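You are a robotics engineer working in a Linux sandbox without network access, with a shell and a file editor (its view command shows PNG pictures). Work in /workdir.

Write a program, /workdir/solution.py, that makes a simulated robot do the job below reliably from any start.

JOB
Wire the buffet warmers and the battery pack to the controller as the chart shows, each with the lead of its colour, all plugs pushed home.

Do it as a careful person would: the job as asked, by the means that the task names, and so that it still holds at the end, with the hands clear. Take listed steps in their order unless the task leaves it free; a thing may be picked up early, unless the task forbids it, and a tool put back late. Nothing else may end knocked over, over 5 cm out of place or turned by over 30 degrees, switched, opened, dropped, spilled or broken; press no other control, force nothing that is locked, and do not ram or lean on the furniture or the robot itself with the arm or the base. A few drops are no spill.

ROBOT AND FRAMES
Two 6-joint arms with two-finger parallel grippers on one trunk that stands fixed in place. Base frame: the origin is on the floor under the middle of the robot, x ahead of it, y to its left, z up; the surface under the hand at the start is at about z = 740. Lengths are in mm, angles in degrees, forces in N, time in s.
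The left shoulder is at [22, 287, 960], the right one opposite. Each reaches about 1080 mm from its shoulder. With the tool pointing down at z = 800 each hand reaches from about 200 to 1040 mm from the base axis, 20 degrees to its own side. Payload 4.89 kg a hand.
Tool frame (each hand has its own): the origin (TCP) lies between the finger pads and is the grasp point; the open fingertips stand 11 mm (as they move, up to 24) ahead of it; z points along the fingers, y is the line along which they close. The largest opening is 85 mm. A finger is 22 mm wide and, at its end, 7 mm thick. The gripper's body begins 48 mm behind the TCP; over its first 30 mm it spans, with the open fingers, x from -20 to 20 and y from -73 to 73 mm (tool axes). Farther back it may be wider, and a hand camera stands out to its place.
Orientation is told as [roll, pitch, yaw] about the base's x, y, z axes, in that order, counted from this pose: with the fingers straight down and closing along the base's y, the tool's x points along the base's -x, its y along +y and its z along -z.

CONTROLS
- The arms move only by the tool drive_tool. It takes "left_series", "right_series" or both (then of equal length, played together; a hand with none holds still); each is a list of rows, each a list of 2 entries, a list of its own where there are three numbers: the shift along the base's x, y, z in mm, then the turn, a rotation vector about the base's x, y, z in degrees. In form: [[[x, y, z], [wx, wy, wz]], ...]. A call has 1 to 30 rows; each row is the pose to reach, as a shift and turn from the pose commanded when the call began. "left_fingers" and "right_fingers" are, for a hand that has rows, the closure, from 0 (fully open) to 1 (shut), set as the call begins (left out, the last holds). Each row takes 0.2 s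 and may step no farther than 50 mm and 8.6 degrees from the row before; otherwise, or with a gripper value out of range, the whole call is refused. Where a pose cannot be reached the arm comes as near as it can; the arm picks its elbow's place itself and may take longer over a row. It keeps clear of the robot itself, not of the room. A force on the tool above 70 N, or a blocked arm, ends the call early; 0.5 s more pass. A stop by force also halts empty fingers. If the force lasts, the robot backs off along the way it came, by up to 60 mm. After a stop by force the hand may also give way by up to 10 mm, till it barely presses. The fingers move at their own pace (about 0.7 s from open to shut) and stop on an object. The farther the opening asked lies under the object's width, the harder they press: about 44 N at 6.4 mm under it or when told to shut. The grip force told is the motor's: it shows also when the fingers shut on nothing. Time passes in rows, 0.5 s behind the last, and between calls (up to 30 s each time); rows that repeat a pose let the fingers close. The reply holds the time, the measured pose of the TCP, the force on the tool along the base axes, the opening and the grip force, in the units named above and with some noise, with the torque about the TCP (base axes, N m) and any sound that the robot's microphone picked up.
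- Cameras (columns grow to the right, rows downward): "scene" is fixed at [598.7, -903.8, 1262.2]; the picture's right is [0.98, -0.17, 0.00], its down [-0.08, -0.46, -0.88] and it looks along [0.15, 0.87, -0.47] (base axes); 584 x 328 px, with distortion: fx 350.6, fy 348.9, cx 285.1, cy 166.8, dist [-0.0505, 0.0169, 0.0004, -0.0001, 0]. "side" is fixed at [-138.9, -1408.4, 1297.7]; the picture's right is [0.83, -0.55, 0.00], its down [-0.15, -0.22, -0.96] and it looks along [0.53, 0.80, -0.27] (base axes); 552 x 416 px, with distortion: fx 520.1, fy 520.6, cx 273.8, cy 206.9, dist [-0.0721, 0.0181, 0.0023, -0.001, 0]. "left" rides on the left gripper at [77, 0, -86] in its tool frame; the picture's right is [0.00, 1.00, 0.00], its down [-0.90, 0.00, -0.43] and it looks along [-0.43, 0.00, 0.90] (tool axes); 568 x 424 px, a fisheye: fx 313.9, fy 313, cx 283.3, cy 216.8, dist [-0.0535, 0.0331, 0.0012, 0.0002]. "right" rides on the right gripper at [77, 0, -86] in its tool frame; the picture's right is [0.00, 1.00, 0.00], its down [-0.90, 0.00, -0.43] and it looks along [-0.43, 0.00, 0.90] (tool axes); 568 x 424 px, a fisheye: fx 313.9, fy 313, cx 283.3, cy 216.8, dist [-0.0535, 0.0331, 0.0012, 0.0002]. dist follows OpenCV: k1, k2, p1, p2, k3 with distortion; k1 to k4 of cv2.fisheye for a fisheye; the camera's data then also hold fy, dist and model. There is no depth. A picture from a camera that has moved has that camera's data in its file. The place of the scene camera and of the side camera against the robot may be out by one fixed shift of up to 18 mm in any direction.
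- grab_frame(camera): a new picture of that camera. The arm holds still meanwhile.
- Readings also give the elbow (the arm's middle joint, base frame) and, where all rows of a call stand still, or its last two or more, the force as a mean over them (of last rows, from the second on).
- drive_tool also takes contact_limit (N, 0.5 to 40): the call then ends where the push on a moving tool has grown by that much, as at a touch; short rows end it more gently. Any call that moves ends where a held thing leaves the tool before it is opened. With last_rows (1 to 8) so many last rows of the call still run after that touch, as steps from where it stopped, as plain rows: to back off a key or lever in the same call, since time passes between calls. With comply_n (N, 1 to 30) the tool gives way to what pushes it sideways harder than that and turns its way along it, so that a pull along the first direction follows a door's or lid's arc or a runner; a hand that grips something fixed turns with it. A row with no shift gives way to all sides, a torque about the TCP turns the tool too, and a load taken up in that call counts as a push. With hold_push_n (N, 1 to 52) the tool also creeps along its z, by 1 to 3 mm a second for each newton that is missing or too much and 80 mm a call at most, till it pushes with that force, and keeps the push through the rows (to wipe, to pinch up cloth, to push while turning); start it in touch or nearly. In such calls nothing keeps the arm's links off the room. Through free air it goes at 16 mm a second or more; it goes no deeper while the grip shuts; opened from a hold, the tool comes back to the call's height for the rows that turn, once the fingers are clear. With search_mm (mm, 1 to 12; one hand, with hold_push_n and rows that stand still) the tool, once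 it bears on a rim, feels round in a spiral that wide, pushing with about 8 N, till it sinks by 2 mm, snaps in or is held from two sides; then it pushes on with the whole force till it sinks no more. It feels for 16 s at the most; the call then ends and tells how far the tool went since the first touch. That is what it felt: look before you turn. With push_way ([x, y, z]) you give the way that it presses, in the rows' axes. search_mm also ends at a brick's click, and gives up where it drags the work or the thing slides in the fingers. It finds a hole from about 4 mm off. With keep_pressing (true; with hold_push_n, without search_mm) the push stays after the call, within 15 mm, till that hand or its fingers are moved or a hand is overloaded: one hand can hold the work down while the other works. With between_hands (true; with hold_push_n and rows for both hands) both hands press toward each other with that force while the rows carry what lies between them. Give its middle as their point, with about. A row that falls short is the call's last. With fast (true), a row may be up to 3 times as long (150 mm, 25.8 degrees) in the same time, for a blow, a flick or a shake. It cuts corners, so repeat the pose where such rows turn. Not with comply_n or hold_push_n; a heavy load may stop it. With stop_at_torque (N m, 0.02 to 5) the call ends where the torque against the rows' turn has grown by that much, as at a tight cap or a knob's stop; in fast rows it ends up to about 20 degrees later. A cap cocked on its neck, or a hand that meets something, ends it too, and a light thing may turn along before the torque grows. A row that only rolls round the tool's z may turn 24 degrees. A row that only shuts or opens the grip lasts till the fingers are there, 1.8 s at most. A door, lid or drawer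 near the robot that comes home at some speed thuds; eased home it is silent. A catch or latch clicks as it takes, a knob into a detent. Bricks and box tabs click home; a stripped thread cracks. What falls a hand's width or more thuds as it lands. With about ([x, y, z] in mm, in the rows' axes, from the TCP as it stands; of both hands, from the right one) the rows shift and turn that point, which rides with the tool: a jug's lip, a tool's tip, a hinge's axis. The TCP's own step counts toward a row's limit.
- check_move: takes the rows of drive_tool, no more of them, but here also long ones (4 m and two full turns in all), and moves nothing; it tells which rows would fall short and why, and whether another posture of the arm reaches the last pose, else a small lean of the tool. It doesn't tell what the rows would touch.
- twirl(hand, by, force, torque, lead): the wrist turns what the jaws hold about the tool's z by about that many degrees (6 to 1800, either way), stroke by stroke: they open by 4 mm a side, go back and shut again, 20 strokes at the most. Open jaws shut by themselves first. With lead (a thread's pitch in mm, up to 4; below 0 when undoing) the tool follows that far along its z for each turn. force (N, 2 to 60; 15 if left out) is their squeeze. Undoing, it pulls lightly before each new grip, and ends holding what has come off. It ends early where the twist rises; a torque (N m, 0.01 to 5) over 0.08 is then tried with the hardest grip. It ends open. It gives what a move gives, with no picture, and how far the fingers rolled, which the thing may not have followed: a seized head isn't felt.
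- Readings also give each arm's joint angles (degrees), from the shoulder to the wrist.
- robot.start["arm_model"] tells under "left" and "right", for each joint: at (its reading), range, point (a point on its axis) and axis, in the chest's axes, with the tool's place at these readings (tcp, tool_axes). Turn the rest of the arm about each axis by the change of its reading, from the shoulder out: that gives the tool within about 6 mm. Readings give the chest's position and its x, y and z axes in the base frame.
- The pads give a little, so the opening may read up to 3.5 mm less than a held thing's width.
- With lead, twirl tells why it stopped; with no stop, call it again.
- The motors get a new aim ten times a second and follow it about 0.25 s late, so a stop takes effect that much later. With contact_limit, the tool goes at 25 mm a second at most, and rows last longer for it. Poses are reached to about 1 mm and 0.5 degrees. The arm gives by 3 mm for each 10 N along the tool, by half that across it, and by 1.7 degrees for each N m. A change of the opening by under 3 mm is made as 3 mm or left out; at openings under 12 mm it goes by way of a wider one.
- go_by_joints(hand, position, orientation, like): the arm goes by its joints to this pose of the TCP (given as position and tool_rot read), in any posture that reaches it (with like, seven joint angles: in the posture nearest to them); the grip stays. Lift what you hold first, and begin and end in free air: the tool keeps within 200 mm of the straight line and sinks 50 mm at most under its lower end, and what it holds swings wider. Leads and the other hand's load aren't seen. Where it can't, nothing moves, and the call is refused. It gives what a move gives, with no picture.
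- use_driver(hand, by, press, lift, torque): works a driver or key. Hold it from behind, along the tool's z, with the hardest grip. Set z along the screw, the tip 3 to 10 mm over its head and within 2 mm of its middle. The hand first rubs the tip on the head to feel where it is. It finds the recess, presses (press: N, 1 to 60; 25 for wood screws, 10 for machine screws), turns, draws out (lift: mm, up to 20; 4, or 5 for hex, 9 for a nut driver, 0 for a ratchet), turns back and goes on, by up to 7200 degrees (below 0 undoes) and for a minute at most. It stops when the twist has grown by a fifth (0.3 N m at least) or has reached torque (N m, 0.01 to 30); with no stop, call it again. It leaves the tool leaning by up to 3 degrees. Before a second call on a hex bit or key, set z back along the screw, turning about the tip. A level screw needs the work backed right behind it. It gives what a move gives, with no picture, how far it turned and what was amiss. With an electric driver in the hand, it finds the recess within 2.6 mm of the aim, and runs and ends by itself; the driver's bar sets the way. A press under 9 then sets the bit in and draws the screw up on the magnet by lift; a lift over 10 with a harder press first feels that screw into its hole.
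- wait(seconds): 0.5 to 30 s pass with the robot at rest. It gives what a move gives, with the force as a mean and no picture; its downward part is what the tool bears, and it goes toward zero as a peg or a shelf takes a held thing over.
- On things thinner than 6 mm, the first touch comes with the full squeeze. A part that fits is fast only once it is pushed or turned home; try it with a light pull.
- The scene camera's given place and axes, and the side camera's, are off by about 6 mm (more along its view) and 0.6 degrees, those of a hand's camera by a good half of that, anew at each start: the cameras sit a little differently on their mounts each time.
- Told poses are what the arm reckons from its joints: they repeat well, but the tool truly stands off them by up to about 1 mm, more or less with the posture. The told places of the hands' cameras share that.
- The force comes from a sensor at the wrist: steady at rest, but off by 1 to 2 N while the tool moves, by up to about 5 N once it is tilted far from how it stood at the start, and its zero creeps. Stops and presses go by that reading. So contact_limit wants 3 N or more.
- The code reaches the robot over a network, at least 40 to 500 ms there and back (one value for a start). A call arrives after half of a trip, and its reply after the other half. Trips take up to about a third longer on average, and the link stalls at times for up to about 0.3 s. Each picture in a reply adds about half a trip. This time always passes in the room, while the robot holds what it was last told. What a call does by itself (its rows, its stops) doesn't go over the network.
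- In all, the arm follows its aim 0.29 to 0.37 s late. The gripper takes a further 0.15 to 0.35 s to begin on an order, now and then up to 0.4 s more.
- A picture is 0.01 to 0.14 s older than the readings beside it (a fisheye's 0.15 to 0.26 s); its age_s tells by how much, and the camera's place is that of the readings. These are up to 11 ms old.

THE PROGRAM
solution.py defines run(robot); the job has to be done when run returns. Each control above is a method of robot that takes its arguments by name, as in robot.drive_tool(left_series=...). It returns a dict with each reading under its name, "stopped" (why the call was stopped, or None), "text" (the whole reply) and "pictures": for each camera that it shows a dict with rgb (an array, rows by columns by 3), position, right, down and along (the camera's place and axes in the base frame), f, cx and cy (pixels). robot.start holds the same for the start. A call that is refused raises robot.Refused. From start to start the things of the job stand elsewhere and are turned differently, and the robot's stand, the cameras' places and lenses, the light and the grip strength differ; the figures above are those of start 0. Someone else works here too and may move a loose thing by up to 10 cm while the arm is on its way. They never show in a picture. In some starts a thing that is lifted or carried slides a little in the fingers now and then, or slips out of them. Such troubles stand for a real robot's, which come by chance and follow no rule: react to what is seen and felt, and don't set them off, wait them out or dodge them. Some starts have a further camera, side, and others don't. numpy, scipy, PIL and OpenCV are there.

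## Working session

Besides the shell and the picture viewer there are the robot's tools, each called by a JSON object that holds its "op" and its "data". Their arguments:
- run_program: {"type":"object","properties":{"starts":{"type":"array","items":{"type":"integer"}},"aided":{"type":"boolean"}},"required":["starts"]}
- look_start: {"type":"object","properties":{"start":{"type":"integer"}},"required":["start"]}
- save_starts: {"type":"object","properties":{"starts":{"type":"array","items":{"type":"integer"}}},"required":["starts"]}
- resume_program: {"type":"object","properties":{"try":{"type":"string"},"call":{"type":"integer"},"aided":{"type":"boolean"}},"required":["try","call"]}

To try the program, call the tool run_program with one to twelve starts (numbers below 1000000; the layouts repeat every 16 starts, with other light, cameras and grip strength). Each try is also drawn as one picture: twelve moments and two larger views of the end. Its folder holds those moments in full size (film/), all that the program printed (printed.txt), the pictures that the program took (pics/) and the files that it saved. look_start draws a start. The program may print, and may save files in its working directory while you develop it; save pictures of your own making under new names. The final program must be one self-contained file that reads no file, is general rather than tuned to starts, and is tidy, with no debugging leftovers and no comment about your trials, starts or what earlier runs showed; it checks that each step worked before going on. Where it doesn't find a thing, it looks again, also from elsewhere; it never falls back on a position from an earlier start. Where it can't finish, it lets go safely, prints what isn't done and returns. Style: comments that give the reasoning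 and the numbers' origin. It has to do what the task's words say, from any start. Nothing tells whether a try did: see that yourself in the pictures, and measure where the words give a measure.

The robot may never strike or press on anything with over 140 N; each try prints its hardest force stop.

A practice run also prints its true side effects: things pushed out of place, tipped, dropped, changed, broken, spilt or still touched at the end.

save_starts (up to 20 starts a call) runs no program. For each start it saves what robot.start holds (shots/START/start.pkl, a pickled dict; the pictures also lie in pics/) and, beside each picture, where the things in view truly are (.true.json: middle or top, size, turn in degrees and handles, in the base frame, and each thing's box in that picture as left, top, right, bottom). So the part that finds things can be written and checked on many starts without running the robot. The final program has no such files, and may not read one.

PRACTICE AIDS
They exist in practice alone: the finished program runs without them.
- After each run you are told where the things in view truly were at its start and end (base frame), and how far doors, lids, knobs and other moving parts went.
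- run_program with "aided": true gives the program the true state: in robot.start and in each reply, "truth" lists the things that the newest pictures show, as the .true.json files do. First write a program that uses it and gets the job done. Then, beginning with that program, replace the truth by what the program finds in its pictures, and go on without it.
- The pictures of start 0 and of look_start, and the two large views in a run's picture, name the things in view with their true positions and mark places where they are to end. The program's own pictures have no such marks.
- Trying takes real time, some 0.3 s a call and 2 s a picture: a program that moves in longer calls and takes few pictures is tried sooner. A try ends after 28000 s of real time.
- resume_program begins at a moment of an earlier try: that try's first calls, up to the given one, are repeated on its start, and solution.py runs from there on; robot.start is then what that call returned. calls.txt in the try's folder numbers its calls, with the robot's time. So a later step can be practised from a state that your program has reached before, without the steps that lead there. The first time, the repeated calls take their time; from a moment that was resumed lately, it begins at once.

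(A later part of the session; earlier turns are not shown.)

```bash
cd /workdir && cat p/80_wiring.py
```

```text
# ---------------------------------------------------------------- the job
# A lead that is dragged along the table sweeps others aside, and its springy cable can
# shove the far plug over the edge. So a lead is lifted clear by one plug and let down
# again on the way to the socket, which leaves its other plug on top, on a chosen spot.

HANG = 60.0                 # a lead hangs down this far behind the jaws that hold its plug
PUSH, FIRM_PUSH = 26.0, 48.0    # N: for the first try, and above the 45 that a plug may need
SNAG = 7.0                  # N: a lead weighs under 1, and the reading is off by up to 5
SETBACKS_ALLOWED = 9        # for each lead


class Wiring(Workplace):
    def __init__(self, robot):
        super().__init__(robot)
        self.setbacks, self.failed_grips = Counter(), []
        self.held_width = 0.0

    # ------------------------------------------------------------ planning

    def usable(self, grips):
        """The grips that fit between the boxes, once for each hand that reaches them."""
        found = []
        for grip in grips:
            room = self.room(grip.pose, grip.opening)
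            if room > 3:
                tried = sum(np.exp(-np.linalg.norm((grip.pose - pose)[:3]) / 15) for pose in self.failed_grips)
                cost = grip.cost + 4.0 * tried + max(8.0 - room, 0.0) / 3
                found += [grip._replace(hand=hand, cost=cost) for hand in HANDS if self.reaches(hand, grip.pose)]
        return found

    def plan(self, colour, survey, plugs, ends):
        """The best grip, its socket, whether it is fit to plug with, and where the other plug is to land."""
        sockets = self.sockets_of(colour, False)
        grips = [grip for plug in plugs for grip in self.usable(plug_grips(survey, plug))]
        if min((grip.cost for grip in grips), default=np.inf) > 5:
            grips += [grip for end in ends for grip in self.usable(cable_grips(survey, colour, end))]
        options = []
        for hand, socket in itertools.product({grip.hand for grip in grips}, sockets):
            cost, landing = self.landing(hand, socket) if len(sockets) == 2 else (0.0, None)
            cost -= SIDE[hand] * socket.point()[1] / 1000
            leans = [lean for lean in PLUGGING_LEANS if self.serves(hand, socket, lean)]
            for grip in grips:
                direct = not grip.run and grip.lean in leans
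                if grip.hand == hand and np.isfinite(cost):
                    options.append((grip.cost + cost + 5.0 * (not direct), grip, socket, direct, landing))
        if not options:
            raise Setback("the lead can't be reached where it lies")
        return min(options, key=lambda option: option[0])[1:]

    def spots(self):
        """Points of the table that are safely inside its edges."""
        return corners(self.edge + np.arange(70, TABLE_DEPTH - 50, 15),
                       np.arange(self.boxes[-1].front[1] - 30, self.boxes[0].front[1] + 70, 15), (self.table + PLUG_HALF_WIDTH,))

    def crowding(self, plug, scatter):
        """What it costs that other leads lie near a plug laid there, to within `scatter` along it."""
        clutter = np.vstack([self.whole.cloud(colour) for colour in COLOURS if colour != plug.colour])
        reach = PLUG_HALF_LENGTH + scatter
        gaps = plug.distance(np.c_[clutter[:, :2], np.full(len(clutter), plug.centre[2])], reach, reach) - 2 * clutter[:, 3]
        return (35.0 - gaps.min(initial=35.0)) / 10 + abs(plug.centre[0] - self.edge - TABLE_DEPTH / 2) / 50

    def takeable(self, plug, sockets):
        """Whether a plug lying there can be taken straight to one of the sockets."""
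        pose = grip_pose(plug.centre, plug.heading, PLUGGING_LEANS[0], self.table)
        return self.room(pose, 26.0) > 25 and any(
            self.rig.arms[hand].spare(pose) > 40 and self.serves(hand, socket, PLUGGING_LEANS[-1]) for hand in HANDS for socket in sockets)

    def hoisted(self, hand, foot, height):
        """The pose from which a lead hangs down over `foot`, or None. The arm gets higher with the hand tilted."""
        arm, top = self.rig.arms[hand], np.r_[foot[:2], self.table + height]
        heading = 0.8 * heading_of(top - arm.base)
        poses = (pose_for(top + HANG * np.cos(np.radians(tilt - 15)) * way(heading), heading, tilt) for tilt in (30.0, 45.0, 60.0, 75.0))
        return next((pose for pose in poses if arm.spare(pose) > 5), None)

    def landing(self, hand, socket):
        """Where to let the far plug down on the way to this socket, with its cost."""
        other = next(s for s in self.sockets_of(socket.colour, False) if s is not socket)
        length, bend, options = LEAD_LENGTHS[socket.colour], socket.point(115.0), []
        for point in self.spots():
            # The cable is to lie nearly straight, toward the other socket so that it won't cross itself.
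            slack = length - np.linalg.norm((point - bend)[:2])
            if 140 < slack < 0.62 * length:
                plug = Plug(socket.colour, point, heading_of(point - bend))
                crossed = (point - bend)[1] * (other.point() - socket.point())[1] < 0
                options.append((self.crowding(plug, 25.0) + abs(slack - 170) / 100 + 4.0 * crossed, plug))
        return next(((cost, plug) for cost, plug in sorted(options, key=lambda option: option[0])
                     if self.hoisted(hand, plug.at((PIN_TIP, 0, 0)), length + 50) is not None and self.takeable(plug, [other])),
                    (np.inf, None))

    # ------------------------------------------------------------ handling

    def pick(self, survey, grip):
        """Take hold. Returns the grip as it came to be."""
        rig, hand, pose, plug = self.rig, grip.hand, grip.pose, grip.plug
        self.travel(hand, shifted(pose, UP * 45), opening=grip.opening)
        if not grip.run:
            sight = Sight(rig.look(hand), self.boxes, self.table)
            outline = sight.outline(plug)
            if len(outline) > 10 and np.median(abs(sight.misses(plug, outline, 0.0))) > 3:
                raise Setback("the plug no longer lies where it was seen")
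            plug, _ = Survey(survey.sights + [sight], self.table).fit(plug)
            note('refit', np.r_[plug.centre, plug.heading, plug.pitch, plug.roll])
            if plug.centre[2] < self.table + PLUG_HALF_WIDTH + 2 and abs(plug.pitch) < 4:
                plug = Plug(plug.colour, np.r_[plug.centre[:2], self.table + PLUG_HALF_WIDTH], plug.heading)
            pose = pose + np.r_[(plug.centre - grip.plug.centre)[:2], 0.0, wrapped(plug.heading - grip.plug.heading), 0.0]
        if not rig.move(hand, pose, step=4.0, settle=1, contact_limit=SNAG):
            rig.move(hand, shifted(rig.pose(hand), UP * 1.2), settle=1)
        if rig.place(hand)[2] > pose[2] + 7:
            raise Setback("the fingers met something on their way down")
        self.held_width = rig.grip(hand, 0.0)
        if not (1.0 < self.held_width < 7.5 if grip.run else abs(self.held_width - 2 * PLUG_HALF_WIDTH) < 2):
            self.let_go(hand, grip.opening)
            raise Setback(f"the jaws closed on {self.held_width:.1f} mm")
        return grip._replace(pose=rig.pose(hand), plug=plug)

    def carry(self, hand, pose, step=20.0, settle=0, **options):
        arrived = self.rig.move(hand, pose, step=step, settle=settle, **options)
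        if self.rig.opening(hand) < max(self.held_width - 2.5, 0.5):
            raise Setback("the lead slipped from the jaws")
        if not arrived:
            raise Setback("the hand was held up on its way")

    def let_go(self, hand, opening=26.0):
        self.rig.grip(hand, opening)
        self.rig.move(hand, shifted(self.rig.pose(hand), -35 * self.rig.axes(hand)[:, 2]), step=12.0, settle=0)
        self.rise(hand)

    def lift(self, grip):
        """Slowly up, leaving slack to a plug that is in already."""
        goal = np.r_[grip.pose[:2], max(self.table + TRAVEL_HEIGHT, grip.pose[2] + 40), grip.pose[3:]]
        for socket in self.sockets_of(grip.plug.colour, True):
            span = goal[:3] - socket.point(SEATED)
            excess = np.linalg.norm(span) + grip.run + 70 - LEAD_LENGTHS[socket.colour]
            goal[:2] -= unit(span[:2]) * np.clip(excess, 0, 60)
        self.carry(grip.hand, goal, contact_limit=SNAG - 2)

    def drape(self, grip, socket, landing):
        """Lift the whole lead, and let it down from the landing spot toward the socket."""
        hand, length = grip.hand, LEAD_LENGTHS[socket.colour] - grip.run
        touch = landing.at((PIN_TIP, 0, 0))
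        feet = np.linspace((self.edge + 150, grip.pose[1]), touch[:2], 8)
        top = next(pose for pose in (self.hoisted(hand, foot, length + 50) for foot in feet) if pose is not None)
        over = self.hoisted(hand, touch, length + 50)
        self.carry(hand, top, step=30.0, contact_limit=SNAG)
        self.carry(hand, over, step=40.0, settle=2, eased=True)
        self.rig.robot.grab_frame(camera='scene')  # note
        self.carry(hand, shifted(over, -UP * 70))
        self.carry(hand, np.r_[socket.point(65.0)[:2], self.table + TRAVEL_HEIGHT, socket.box.heading, PLUGGING_LEANS[0]]
                   + (0, 32 * np.sign(touch[1] - socket.point()[1]), 0, 0, 0))
        self.places[socket.colour] = [landing.centre]

    def lay_down(self, grip):
        """Lay the held plug on a clear spot near by, where it can be taken properly."""
        hand, plug, here = grip.hand, grip.plug, self.rig.pose(grip.hand)
        carried, turned = (plug.centre - grip.pose[:3]) @ tool_axes(grip.pose), grip.pose[3] - plug.heading
        options = []
        for point, heading in itertools.product(self.spots(), range(-120, 121, 30)):
            distance = np.linalg.norm((point - grip.run * way(heading) - here[:3])[:2])
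            if distance < 300:
                spot = Plug(plug.colour, point, heading)
                options.append((self.crowding(spot, 0.0) + distance / 150 + abs(wrapped(heading + turned - here[3])) / 90
                                + 3.0 * (np.linalg.norm(point - plug.centre) < 40), spot))
        for _, spot in sorted(options, key=lambda option: option[0]):
            pose = pose_for(spot.centre + UP * (5.0 if grip.run else 1.0), spot.heading + turned, grip.lean, carried)
            # A plug that dangles must touch down first, and is drawn straight as the hand sinks.
            above = shifted(pose, max(grip.run - 50, 0.0) * way(spot.heading) + UP * max(grip.run, TRAVEL_HEIGHT - 25))
            if (self.takeable(spot, self.sockets_of(plug.colour, False)) and self.room(pose, 30.0) > 20
                    and self.reaches(hand, pose) and self.rig.arms[hand].spare(above) > 0 and pose[0] > self.edge + 40
                    and all(np.linalg.norm(p[:3] - s.point(60.0)) < LEAD_LENGTHS[s.colour] - grip.run - 110
                            for s in self.sockets_of(plug.colour, True) for p in (pose, above))):
                note('lay', np.r_[spot.centre, spot.heading])
                self.carry(hand, above, contact_limit=SNAG)
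                self.carry(hand, shifted(pose, UP * 25))
                self.rig.move(hand, pose, step=4.0, settle=1, contact_limit=SNAG)
                self.places[plug.colour] = [spot.centre]
                return
        raise Setback("there is no clear spot to lay the plug on")

    def put_back(self, grip):
        """After a mishap: bring down what is still in the jaws, so that it doesn't fall."""
        rig, hand = self.rig, grip.hand
        if rig.opening(hand) > 0.5:
            rig.move(hand, np.r_[grip.pose[:2], min(rig.place(hand)[2], self.table + TRAVEL_HEIGHT), grip.pose[3:]], step=20.0, settle=0)
            rig.move(hand, shifted(grip.pose, UP * 6), step=10.0, settle=0, contact_limit=SNAG)

    # ------------------------------------------------------------ plugging in

    def find_socket(self, hand, socket, lean, carried):
        """Look at the socket past the held plug, first from the side that its cable trails to."""
        other = next(s for s in self.sockets if s.colour == socket.colour and s is not socket)
        side, box, level, views = np.sign((other.point() - socket.point())[1]), socket.box, self.table + SOCKET_HEIGHT, []
        for before, aside, height in ((55, 32, 85), (55, -32, 85), (160, -50, 130), (160, 50, 130), (55, 32, 85), (55, -32, 85)):
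            heading = box.heading
            self.carry(hand, pose_for(socket.point(before) + side * aside * way(heading + 90) + height * UP, heading, lean, carried), settle=3)
            views.append(self.rig.look(hand))
            rings = [views[-1].on_level(pixel, level) for likeness, pixel, _ in rings_in(views[-1], level, box.front, 130.0, heading)
                     if likeness > 0.65]
            if before < 100 and self.match_rings(box, rings, views[-1:], 20.0):
                ring = min(rings, key=lambda r: np.linalg.norm(r - socket.point()))
                if np.linalg.norm(ring - socket.point()) < 4:
                    socket.put(ring, box.heading)
                    return
            if len(views) == 4:         # the box is not where it stood
                self.match_rings(box, [ring for ring, _ in empty_sockets(views, self.table)], views, 130.0)
        raise Setback("the socket doesn't show")

    def push(self, hand, inward, lengths):
        """Straight ahead till the plug snaps in or won't go on. A light box first slides back to the rail."""
        rig, snaps = self.rig, self.rig.sounds["snap"]
        for length in lengths:
            spare = PUSH + rig.force(hand) @ inward
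            if (rig.sounds["snap"] > snaps or spare < 3
                    or not rig.nudge(hand, length * inward, rows=int(length / 2), contact_limit=min(spare, PUSH))):
                break
        if rig.sounds["snap"] > snaps and -rig.force(hand) @ inward < 15:
            rig.nudge(hand, 3.0 * inward, rows=2)       # the snap comes 1.5 mm before the plug bottoms

    def ease(self, hand):
        """Take the load off the arm, which gives by 0.15 mm for each newton, so that it won't spring forward."""
        self.rig.nudge(hand, 0.15 * self.rig.force(hand) * (1, 1, 0))

    def plug_in(self, grip, socket):
        """Returns whether the plug snapped home; if not, it is drawn back and still held."""
        rig, hand = self.rig, grip.hand
        lean = grip.pose[4] - grip.plug.pitch
        carried = (grip.plug.centre - grip.pose[:3]) @ tool_axes(grip.pose) * (1, 0, 1)     # the jaws centre it
        for feel in (False, True):
            self.find_socket(hand, socket, lean, carried)
            heading, snaps = socket.box.heading, rig.sounds["snap"]
            self.carry(hand, pose_for(socket.point(PIN_TIP + 20) + 20 * UP, heading, lean, carried), step=15.0)
            self.carry(hand, pose_for(socket.point(PIN_TIP + 5), heading, lean, carried), step=8.0, settle=1)
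            if feel:
                rig.nudge(hand, settle=4, hold_push_n=FIRM_PUSH, push_way=way(heading).tolist(), search_mm=6.0)
            else:
                self.push(hand, way(heading), [20.0] + [10.0] * 11)
            note('PUSHED', socket, feel, rig.sounds["snap"] > snaps, (rig.place(hand) + rig.axes(hand) @ carried - socket.point(SEATED)) @ frame(heading), rig.force(hand))
            self.ease(hand)
            centre = rig.place(hand) + rig.axes(hand) @ carried
            socket.filled = rig.sounds["snap"] > snaps
            socket.put(centre + (SEATED if socket.filled else PIN_TIP - 3) * way(heading), heading)
            if socket.filled:
                return True
            self.carry(hand, shifted(rig.pose(hand), -25 * way(heading)), step=5.0)
        self.carry(hand, shifted(rig.pose(hand), 85 * UP - 20 * way(heading)))
        return False

    def advance(self, colour):
        """Plug in one end of the lead, or lay it so that this can be done."""
        survey, plugs, ends = self.find_lead(colour, (0.0, -40.0, 40.0)[self.setbacks[colour] % 3])
        grip, socket, direct, landing = self.plan(colour, survey, plugs, ends)
        note('PLAN', socket, grip.hand, grip.cost, grip.pose, grip.opening, grip.lean, grip.run, direct, landing and np.r_[landing.centre[:2], landing.heading])
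        self.failed_grips.append(grip.pose)
        grip = self.pick(survey, grip)
        try:
            self.lift(grip)
            if landing:
                self.drape(grip, socket, landing)
            if not (direct and self.plug_in(grip, socket)):
                self.lay_down(grip)
        except Setback:
            self.places[colour] = []
            self.put_back(grip)
            raise
        finally:
            self.let_go(grip.hand)
        self.failed_grips.pop()
        if not socket.filled:
            raise Setback("the plug did not snap in" if direct else "the plug had to be laid down for a better grip")

    # ------------------------------------------------------------ the whole

    def inspect(self):
        """Look along the fronts: a socket that shows its hole has lost its plug."""
        middle = (self.boxes[0].front[1] + self.boxes[-1].front[1]) / 2
        views = self.look_with_both([(90, y, 190, 0, 32) for y in (140, 290, 440)], (self.edge, middle, self.table))
        for ring, _ in empty_sockets(views["left"] + views["right"], self.table):
            min(self.sockets, key=lambda s: np.linalg.norm(s.point() - ring)).filled = False
            note('EMPTY', ring)

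    def next_lead(self):
        """One that is half done; else one that no other lies on, and of those the nearest to the table's edge."""
        todo = [c for c in COLOURS if self.sockets_of(c, False) and self.setbacks[c] < SETBACKS_ALLOWED]
        return min(todo, default=None, key=lambda c: (
            self.setbacks[c] // 3, len(self.sockets_of(c, False)), sum(self.whole.lies_on(d, c) > 1.5 for d in todo),
            min((place[0] for place in self.places.get(c, [])), default=np.inf)))

    def work(self):
        self.take_stock()
        for _ in range(3):
            while colour := self.next_lead():
                try:
                    self.advance(colour)
                except Setback as setback:
                    print(f"{colour} lead: {setback}")
                    note('SETBACK', colour, setback)
                    self.setbacks[colour] += 1
                if not self.sockets_of(colour, False) and self.next_lead():
                    self.look_over_table()
            self.inspect()
            if not self.next_lead():
                return


def run(robot):
    job = Wiring(robot)
    try:
        job.work()
    except Setback as setback:
        print(f"Not done, nothing is wired: {setback}.")
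    for hand in HANDS:
        job.park(hand)
    note('END', dict(job.rig.sounds), [str(s) for s in job.sockets if not s.filled])
    for socket in job.sockets:
        if not socket.filled:
            print(f"Not done: the {socket}.")
```

```bash
cd /workdir && cat p/70_job.py p/60_grasp.py p/dev_footer.py
```

```text
# ---------------------------------------------------------------- the workplace

TABLE = 740.0               # as the task tells; the sockets' height then refines it
TABLE_DEPTH = 270.0         # from its near edge to the front of a box that stands against the rail
TRAVEL_HEIGHT = 150.0       # of the TCP over the table: a held plug passes 25 mm over the tallest box
SEATED = 16.0               # from a box's front to the middle of a plug that is home

# Poses for the left hand; the right one mirrors them. The first looks take in the table's
# length, with the large turns that the calibration of the camera's mount needs.
FIRST_LOOKS = ((690, 340, 930, 0, 35), (690, 140, 930, 0, 35), (760, 190, 930, -70, 10), (780, 150, 1000, 0, 0),
               (640, 300, 1000, 0, 0), (760, 260, 930, 70, 10), (700, 440, 930, 0, 30))
REST = (480, 520, 1000, 0, 0)


def mirrored(pose, hand):
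    return np.array(pose, float) * (1, SIDE[hand], 1, SIDE[hand], 1)


class Setback(Exception):
    """A step did not work; the message says what was seen or felt."""


class Socket:
    def __init__(self, colour, box, offset=0.0):
        self.colour, self.box, self.offset, self.filled = colour, box, offset, False

    def __str__(self):
        return f"{self.colour} plug in the {self.box.kind}"

    def point(self, before=0.0):
        return self.box.socket(self.offset) - before * way(self.box.heading)

    def plug(self):
        return Plug(self.colour, self.point(SEATED), self.box.heading)

    def put(self, point, heading):
        """The socket was found here: its box has moved with it."""
        self.box.heading = heading
        self.box.front[:2] += (point - self.point())[:2]


class Workplace:
    """What stands and lies on the table, and how the hands get about over it and look at it."""

    def __init__(self, robot):
        self.rig, self.table, self.edge = Rig(robot), TABLE, 0.0
        self.boxes, self.sockets = [], []
        self.whole = None               # the latest survey of the whole table
        self.places = {}                # where each colour's free plugs were last seen or laid

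    def sockets_of(self, colour, filled):
        return [socket for socket in self.sockets if socket.colour == colour and socket.filled == filled]

    # ------------------------------------------------------------ getting about

    def rise(self, hand):
        pose = self.rig.pose(hand)
        if pose[2] < self.table + TRAVEL_HEIGHT - 8:
            self.rig.move(hand, shifted(pose, UP * (self.table + TRAVEL_HEIGHT - pose[2])), step=30.0, settle=0)

    def park(self, hand):
        if np.linalg.norm(self.rig.place(hand) - mirrored(REST, hand)[:3]) > 20:
            self.rise(hand)
            self.rig.move(hand, mirrored(REST, hand), settle=0)

    def travel(self, hand, goal, **options):
        """Up, across and down with an empty hand, the other one out of the way."""
        level = self.table + TRAVEL_HEIGHT
        self.park(HANDS[1 - HANDS.index(hand)])
        self.rise(hand)
        if goal[2] < level - 5:
            self.rig.move(hand, shifted(goal, UP * (level - goal[2])), settle=0, **options)
            options["step"] = 20.0
        self.rig.move(hand, goal, **options)

    def reaches(self, hand, pose):
        arm = self.rig.arms[hand]
        return min(arm.spare(pose), arm.spare(shifted(pose, UP * 120))) > 0

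    def room(self, pose, opening):
        """The hand's distance from the boxes and from the plugs that stick out of them."""
        points = hand_shape(opening) @ tool_axes(pose).T + pose[:3]
        gaps = [box.distance(points).min() for box in self.boxes]
        points[:, 2] = np.maximum(points[:, 2], self.table + SOCKET_HEIGHT)     # it comes down past them
        return min(gaps + [s.plug().distance(points).min() - PLUG_HALF_WIDTH for s in self.sockets if s.filled])

    def serves(self, hand, socket, lean):
        """Whether the hand can push a plug home there, also if the box slides back to the rail."""
        before = min(socket.point()[0] - self.edge - TABLE_DEPTH, 0.0)
        return self.reaches(hand, pose_for(socket.point(before), socket.box.heading, lean, (0, 0, FINGER_TIP - 2)))

    # ------------------------------------------------------------ looking

    def survey(self, views, earlier=None):
        return Survey((earlier.sights if earlier else []) + [Sight(view, self.boxes, self.table) for view in views], self.table)

    def look_with_both(self, poses, shift=(0.0, 0.0, 0.0)):
        views = {hand: [] for hand in HANDS}
        for hand in HANDS:
            self.rise(hand)
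        for pose in poses:
            self.rig.move_both({hand: shifted(mirrored(pose, hand), shift) for hand in HANDS}, opening=FULL_OPENING)
            for hand in HANDS:
                views[hand].append(self.rig.look(hand))
        return views

    def look_at(self, point, turn=0.0):
        """Three pictures of a place, from the corners of a triangle over it."""
        hand = min(HANDS, key=lambda h: np.linalg.norm(point - self.rig.arms[h].base)
                   + 0.15 * np.linalg.norm(point - self.rig.place(h)))
        arm, views = self.rig.arms[hand], []
        heading, height = heading_of(point - arm.base) / 2 + turn, TRAVEL_HEIGHT - CAMERA_PLACE[2]
        for back, aside in ((175.0, 0.0), (50.0, 85.0), (50.0, -85.0)):
            for farther in np.arange(back, back + 300, 10):
                eye = np.r_[point[:2], self.table + height] - farther * way(heading) + aside * way(heading + 90)
                tilt = max(0.0, np.degrees(np.arctan2(farther, height)) - 16.0)
                pose = pose_for(eye, heading, tilt, CAMERA_PLACE)
                if arm.spare(pose) > 0:
                    break
            self.travel(hand, pose, opening=FULL_OPENING)
            views.append(self.rig.look(hand))
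        return views

    def look_over_table(self):
        """Survey the strip between the table's edge and the boxes."""
        middle = (self.boxes[0].front[1] + self.boxes[-1].front[1]) / 2
        views = self.look_with_both(((70, 440, 225, 0, 0), (150, 290, 225, 0, 0), (70, 140, 225, 0, 0)),
                                    (self.edge, middle, self.table))
        return self.note_leads(views["left"] + views["right"])

    def note_leads(self, views):
        self.whole = self.survey(views)
        self.places = {colour: [plug.centre for plug in self.free_plugs(self.whole, colour)]
                       for colour in COLOURS if self.sockets_of(colour, False)}
        note('seen', {c: np.round(p).astype(int).tolist() for c, p in self.places.items()})
        return self.whole

    def free_plugs(self, survey, colour):
        return [plug for plug in survey.plugs(colour)
                if all(np.linalg.norm(plug.centre - s.point(SEATED)) > 22 for s in self.sockets_of(colour, True))]

    def find_appliances(self):
        """Calibrate the hand cameras and find the six boxes; returns the pictures that did it."""
        told = {hand: [] for hand in HANDS}
        for shift in ((0, 0, 0), (-40, 70, 10), (30, -70, 20), (-100, 0, 30)):
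            views = []
            for hand, more in self.look_with_both(FIRST_LOOKS, shift).items():
                told[hand] += more
            mounts = {hand: find_mount(told[hand]) for hand in HANDS}
            note('mount left', *mounts['left'], 'mount right', *mounts['right'])
            for hand, (mount, _) in mounts.items():
                views += [view.corrected(mount) for view in told[hand]]
            self.boxes = find_boxes(views, self.table)
            note('boxes', *[(b.kind, np.round(b.front, 1).tolist(), round(float(b.heading), 1)) for b in self.boxes])
            if (Counter(box.kind for box in self.boxes) == {"warmer": 4, "controller": 1, "battery": 1}
                    and max(error for _, error in mounts.values()) < 1.0):
                self.rig.mounts = {hand: mount for hand, (mount, _) in mounts.items()}
                return views
        raise Setback("the controller, four warmers and the battery pack were not all found")

    def take_stock(self):
        views = self.find_appliances()
        self.table = float(np.median([box.front[2] for box in self.boxes])) - SOCKET_HEIGHT
        self.edge = max(box.front[0] for box in self.boxes) - TABLE_DEPTH
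        for box in self.boxes:
            box.front[2] = self.table + SOCKET_HEIGHT
        controller = next(box for box in self.boxes if box.kind == "controller")
        others = [box for box in self.boxes if box is not controller]
        names, chart_views = [name_on(box, views) for box in others], []
        for aside, height, tilt in ((0, 320, 58), (-90, 340, 54), (90, 340, 54), (40, 390, 45), (-40, 300, 62)):
            point = np.array([self.edge + TABLE_DEPTH - 50, controller.front[1] + aside, self.table + height])
            hand = "left" if point[1] > -40 else "right"
            self.travel(hand, pose_for(point, 0.0, tilt))
            chart_views.append(self.rig.look(hand))
            chart = read_chart(chart_views, controller, names, self.table)
            if chart:
                break
        else:
            raise Setback("the chart could not be read")
        for colour, (port, k) in chart.items():
            self.sockets += [Socket(colour, controller, (2 - port) * PORT_PITCH), Socket(colour, others[k])]
        self.note_leads([view for view in views if view.tool[2, 2] < -0.85])

    def find_lead(self, colour, turn):
        """A fresh survey of the lead, its free plugs and, failing those, the end of what shows of its cable."""
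        places, looked, survey = self.places.get(colour, [])[:1], [], None
        for attempt in range(5):
            if attempt == 1 and not places:
                survey = Survey(self.look_over_table().sights + (survey.sights if survey else []), self.table)
                places, looked = self.likely_places(survey, colour), []
            place = next((p for p in places if all(np.linalg.norm((p - q)[:2]) > 60 for q in looked)), None)
            if place is not None:
                looked.append(place)
                survey = self.survey(self.look_at(place, turn + 30.0 * (attempt % 2)), survey)
                plugs = self.free_plugs(survey, colour)
                note('find', colour, place, *[np.r_[p.centre, p.heading, p.pitch, p.roll, p.agreement * 100] for p in plugs])
                near = [plug for plug in plugs if np.linalg.norm((plug.centre - place)[:2]) < 100]
                if near:
                    self.places[colour] = [plug.centre for plug in plugs]
                    return survey, near, [plug.centre for plug in near]
                places = self.likely_places(survey, colour) if attempt else [plug.centre for plug in plugs]
        self.places[colour] = []
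        if not self.likely_places(survey, colour):
            raise Setback("the lead is nowhere to be seen")
        return survey, [], self.likely_places(survey, colour)[-1:]

    def likely_places(self, survey, colour):
        """The lead's free plugs, its thickest spot away from the sockets, and last its far end."""
        cloud, seats = survey.cloud(colour), [s.point(SEATED) for s in self.sockets_of(colour, True)]
        loose = cloud[np.all([np.linalg.norm(cloud[:, :3] - seat, axis=1) > 40 for seat in seats + [np.zeros(3)]], 0)]
        if not len(loose):
            return []
        runs = survey.runs(colour, min(loose[:, :3], key=lambda p: np.linalg.norm(p - (seats + [loose[0, :3]])[0])))
        return ([plug.centre for plug in self.free_plugs(survey, colour)] + [p[:3] for p in loose[:1] if p[3] > 4]
                + [cloud[np.argmax(np.where(np.isfinite(runs), runs, 0)), :3]])

    def match_rings(self, box, rings, views, slack):
        """Move the box, by `slack` mm at most, so that its empty sockets fall on the rings. Returns whether any do."""
        own = [s for s in self.sockets if s.box is box and not s.filled]
        rings = [ring for ring in rings if min(self.sockets, key=lambda s: np.linalg.norm(s.point() - ring)).box is box]
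        trials = []
        for ring, socket, turn in itertools.product(rings, own, np.arange(-30.0, 30.1, 0.5) if len(own) > 1 else [0.0]):
            shift = np.linalg.norm(ring - socket.point())
            if shift < slack:
                expected = [ring + (s.offset - socket.offset) * way(box.heading + turn + 90) for s in own]
                misses = np.minimum(cKDTree(rings).query(expected)[0], 6.0)
                trials.append((misses.sum() + shift / 30 + abs(turn) / 30, ring, socket, box.heading + turn, (misses < 3).sum()))
        if trials:
            _, ring, socket, heading, matched = min(trials, key=lambda trial: trial[0])
            note('ring', ring - socket.point(), box.heading, heading, matched, len(own))
            socket.put(ring, heading)
            if matched < 3:
                socket.put(ring, face_heading(views, Box("warmer" if socket.offset else box.kind, ring, heading)))
        return bool(trials)


# ---------------------------------------------------------------- choosing a grip

# `lean` is the hand's tilt once the held thing lies level. From 10 degrees on the links
# clear the top edge of a box; a greater lean reaches farther but lowers the camera.
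PLUGGING_LEANS = (15.0, 10.0, 20.0, 26.0)
# `run` is the length of cable between the jaws and the plug, 0 where they hold its body.
# A plug held by its cable is told as it will lie once the cable is drawn straight.
Grip = namedtuple("Grip", "cost hand pose opening lean plug run")


def hand_shape(opening):
    """Points on the outside of the fingers, their links, the palm and the camera (tool frame)."""
    gap = opening / 2
    profile = np.array([(FINGER_HALF_WIDTH, gap + FINGER_THICKNESS, FINGER_TIP), (FINGER_HALF_WIDTH, gap + 15, 0),
                        (19, gap + 33, -26), (20, 66, -66), (38, 66, -80)])
    profile = np.linspace(profile[:-1], profile[1:], 4).reshape(-1, 1, 3)
    camera = CAMERA_PLACE + corners((-30, -10, 10, 25), (-22, 0, 22), (18,))
    return np.vstack([(profile * corners((-1, 0, 1), (-1, -0.5, 0, 0.5, 1), (1,))).reshape(-1, 3), camera])


def grip_pose(point, heading, tilt, floor):
    """The fingers' middle line runs through the point, their lowest corner is at `floor`."""
    lean = np.radians(tilt)
    beyond = (point[2] - floor - FINGER_HALF_WIDTH * abs(np.sin(lean))) / np.cos(lean)
    return pose_for(point, heading, tilt, (0.0, 0.0, FINGER_TIP - beyond))


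def fouling(pose, opening, clutter):
    """How deep (mm) other leads reach under or between the fingers on their way down; negative if clear."""
    local = (clutter[:, :3] - pose[:3]) @ tool_axes(pose)
    depths = clutter[:, 3] + np.min([FINGER_HALF_WIDTH - abs(local[:, 0]),
                                     opening / 2 + FINGER_THICKNESS - abs(local[:, 1]), FINGER_TIP - local[:, 2]], 0)
    return np.sort(np.r_[depths, -5.0, -5.0])[-2]       # a single point may be a stray


def clutter_round(survey, piece, behind, ahead, radius):
    """The leads near a piece of lead, without that piece."""
    clutter = survey.clutter()
    clutter = clutter[(piece.distance(clutter[:, :3], behind, ahead) > radius) & (piece.distance(clutter[:, :3]) < 70)]
    return np.c_[clutter[:, :3], np.maximum(clutter[:, 3], CABLE_RADIUS)]


def plug_grips(survey, plug):
    """Ways to take a plug by its body. The costs rank them: 0 is the plain grip, 10 a doubtful one."""
    clutter = clutter_round(survey, plug, SLEEVE_END + 8, PIN_TIP, 8.5)
    facings = [(0, lean, rank * 0.3) for rank, lean in enumerate(PLUGGING_LEANS)]
    facings += [(turn, lean, 0.5 + abs(lean) / 30) for turn in (0, 180) for lean in (0.0, -14.0, 14.0, -28.0, 32.0)]
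    alongs = ((-1.0, 0.0), (-6.0, 1.0), (2.0, 1.0), (-11.0, 4.0))
    jaws = ((26.0, 0.0, 0.0), (20.0, 0.0, 1.0), (22.0, 4.5, 2.5))      # the last stays above a cable beside the plug
    for (turn, lean, a), (along, b), (opening, rise, c) in itertools.product(facings, alongs, jaws):
        point, tilt = plug.at((along, 0, 0)), lean + (-plug.pitch if turn else plug.pitch)
        if abs(tilt) < 40:
            pose = grip_pose(point, plug.heading + turn, tilt, max(survey.table + 1.8, point[2] - 8.0) + rise)
            cost = a + b + c + 1.5 * max(fouling(pose, opening, clutter) + 1.0, 0.0)
            yield Grip(cost, None, pose, opening, lean, plug, 0.0)


def cable_grips(survey, colour, end):
    """Ways to take the cable, the nearer along it to the point `end` the better."""
    cloud, runs = survey.cloud(colour), survey.runs(colour, end)
    for k in np.unique(cloud[:, :3] // 12, axis=0, return_index=True)[1]:
        near = cloud[np.linalg.norm(cloud[:, :3] - cloud[k, :3], axis=1) < 16]
        if not 20 < runs[k] < 220 or len(near) < 7 or near[:, 3].max() > 4.5:
            continue
        middle = near[:, :3].mean(0)
        along = np.linalg.svd(near[:, :3] - middle)[2][0]
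        along *= np.sign(along @ (end - middle))
        piece = Plug(colour, middle, heading_of(along), np.degrees(np.arcsin(along[2])))
        clutter = clutter_round(survey, piece, 40.0, 40.0, 7.0)
        for turn, tilt in itertools.product((0, 180), (0.0, -15.0, 15.0)):
            pose = grip_pose(middle, piece.heading + turn, tilt, max(survey.table + 0.8, middle[2] - 11.0))
            cost = 3 + runs[k] / 40 + abs(tilt) / 8 + abs(piece.pitch) / 20 + 1.5 * max(fouling(pose, 18.0, clutter) + 1.0, 0.0)
            yield Grip(cost, None, pose, 18.0, tilt, Plug(colour, middle + runs[k] * way(piece.heading), piece.heading), runs[k])


# ======== development only ========
import pickle as _pickle, time as _time, traceback as _tb
class _Spy:
    def __init__(s, robot):
        s._r=robot; s.start=robot.start; s.Refused=robot.Refused; s.calls=[('start',{},s._strip(robot.start))]; s.npic=0
        s.f=open('log.txt','w')
    def _strip(s,L):
        L=dict(L); L['pictures']={c:{k:v for k,v in p.items() if k!='rgb'} for c,p in (L.get('pictures') or {}).items()}; return L
    def note(s,*a):
        print(f'[c{len(s.calls)-1} p{s.npic}]',*[np.round(x,1).tolist() if isinstance(x,(np.ndarray,np.floating,float)) else x for x in a],file=s.f,flush=True)
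    def __getattr__(s,name):
        def call(**kw):
            try: L=getattr(s._r,name)(**kw)
            except s.Refused as e:
                s.note('REFUSED',name,e); raise
            s.calls.append((name,kw,s._strip(L)))
            if name=='grab_frame': s.npic+=1
            elif name=='drive_tool':
                for h in ('left','right'):
                    if h+'_series' in kw:
                        s.note('  .',h[0],L[h+'_position'],L[h+'_tool_rot'][1:],'F',L[h+'_contact_force'],'w',L[h+'_gripper_width'],'t',L['t'],
                          *[l[:110] for l in L['text'].split('\n') if not l.startswith(('left_','right_','t:','chest','left joints','right joints'))])
            return L
        return call
_run=run
def run(robot):
    global note
    spy=_Spy(robot); note=spy.note; t0=_time.time()
    try: _run(spy)
    except Exception:
        spy.note('CRASH',_tb.format_exc()); raise
    finally:
        spy.note('real',_time.time()-t0,'cpu',_time.process_time())
        _pickle.dump(spy.calls,open('calls.pkl','wb'))
```

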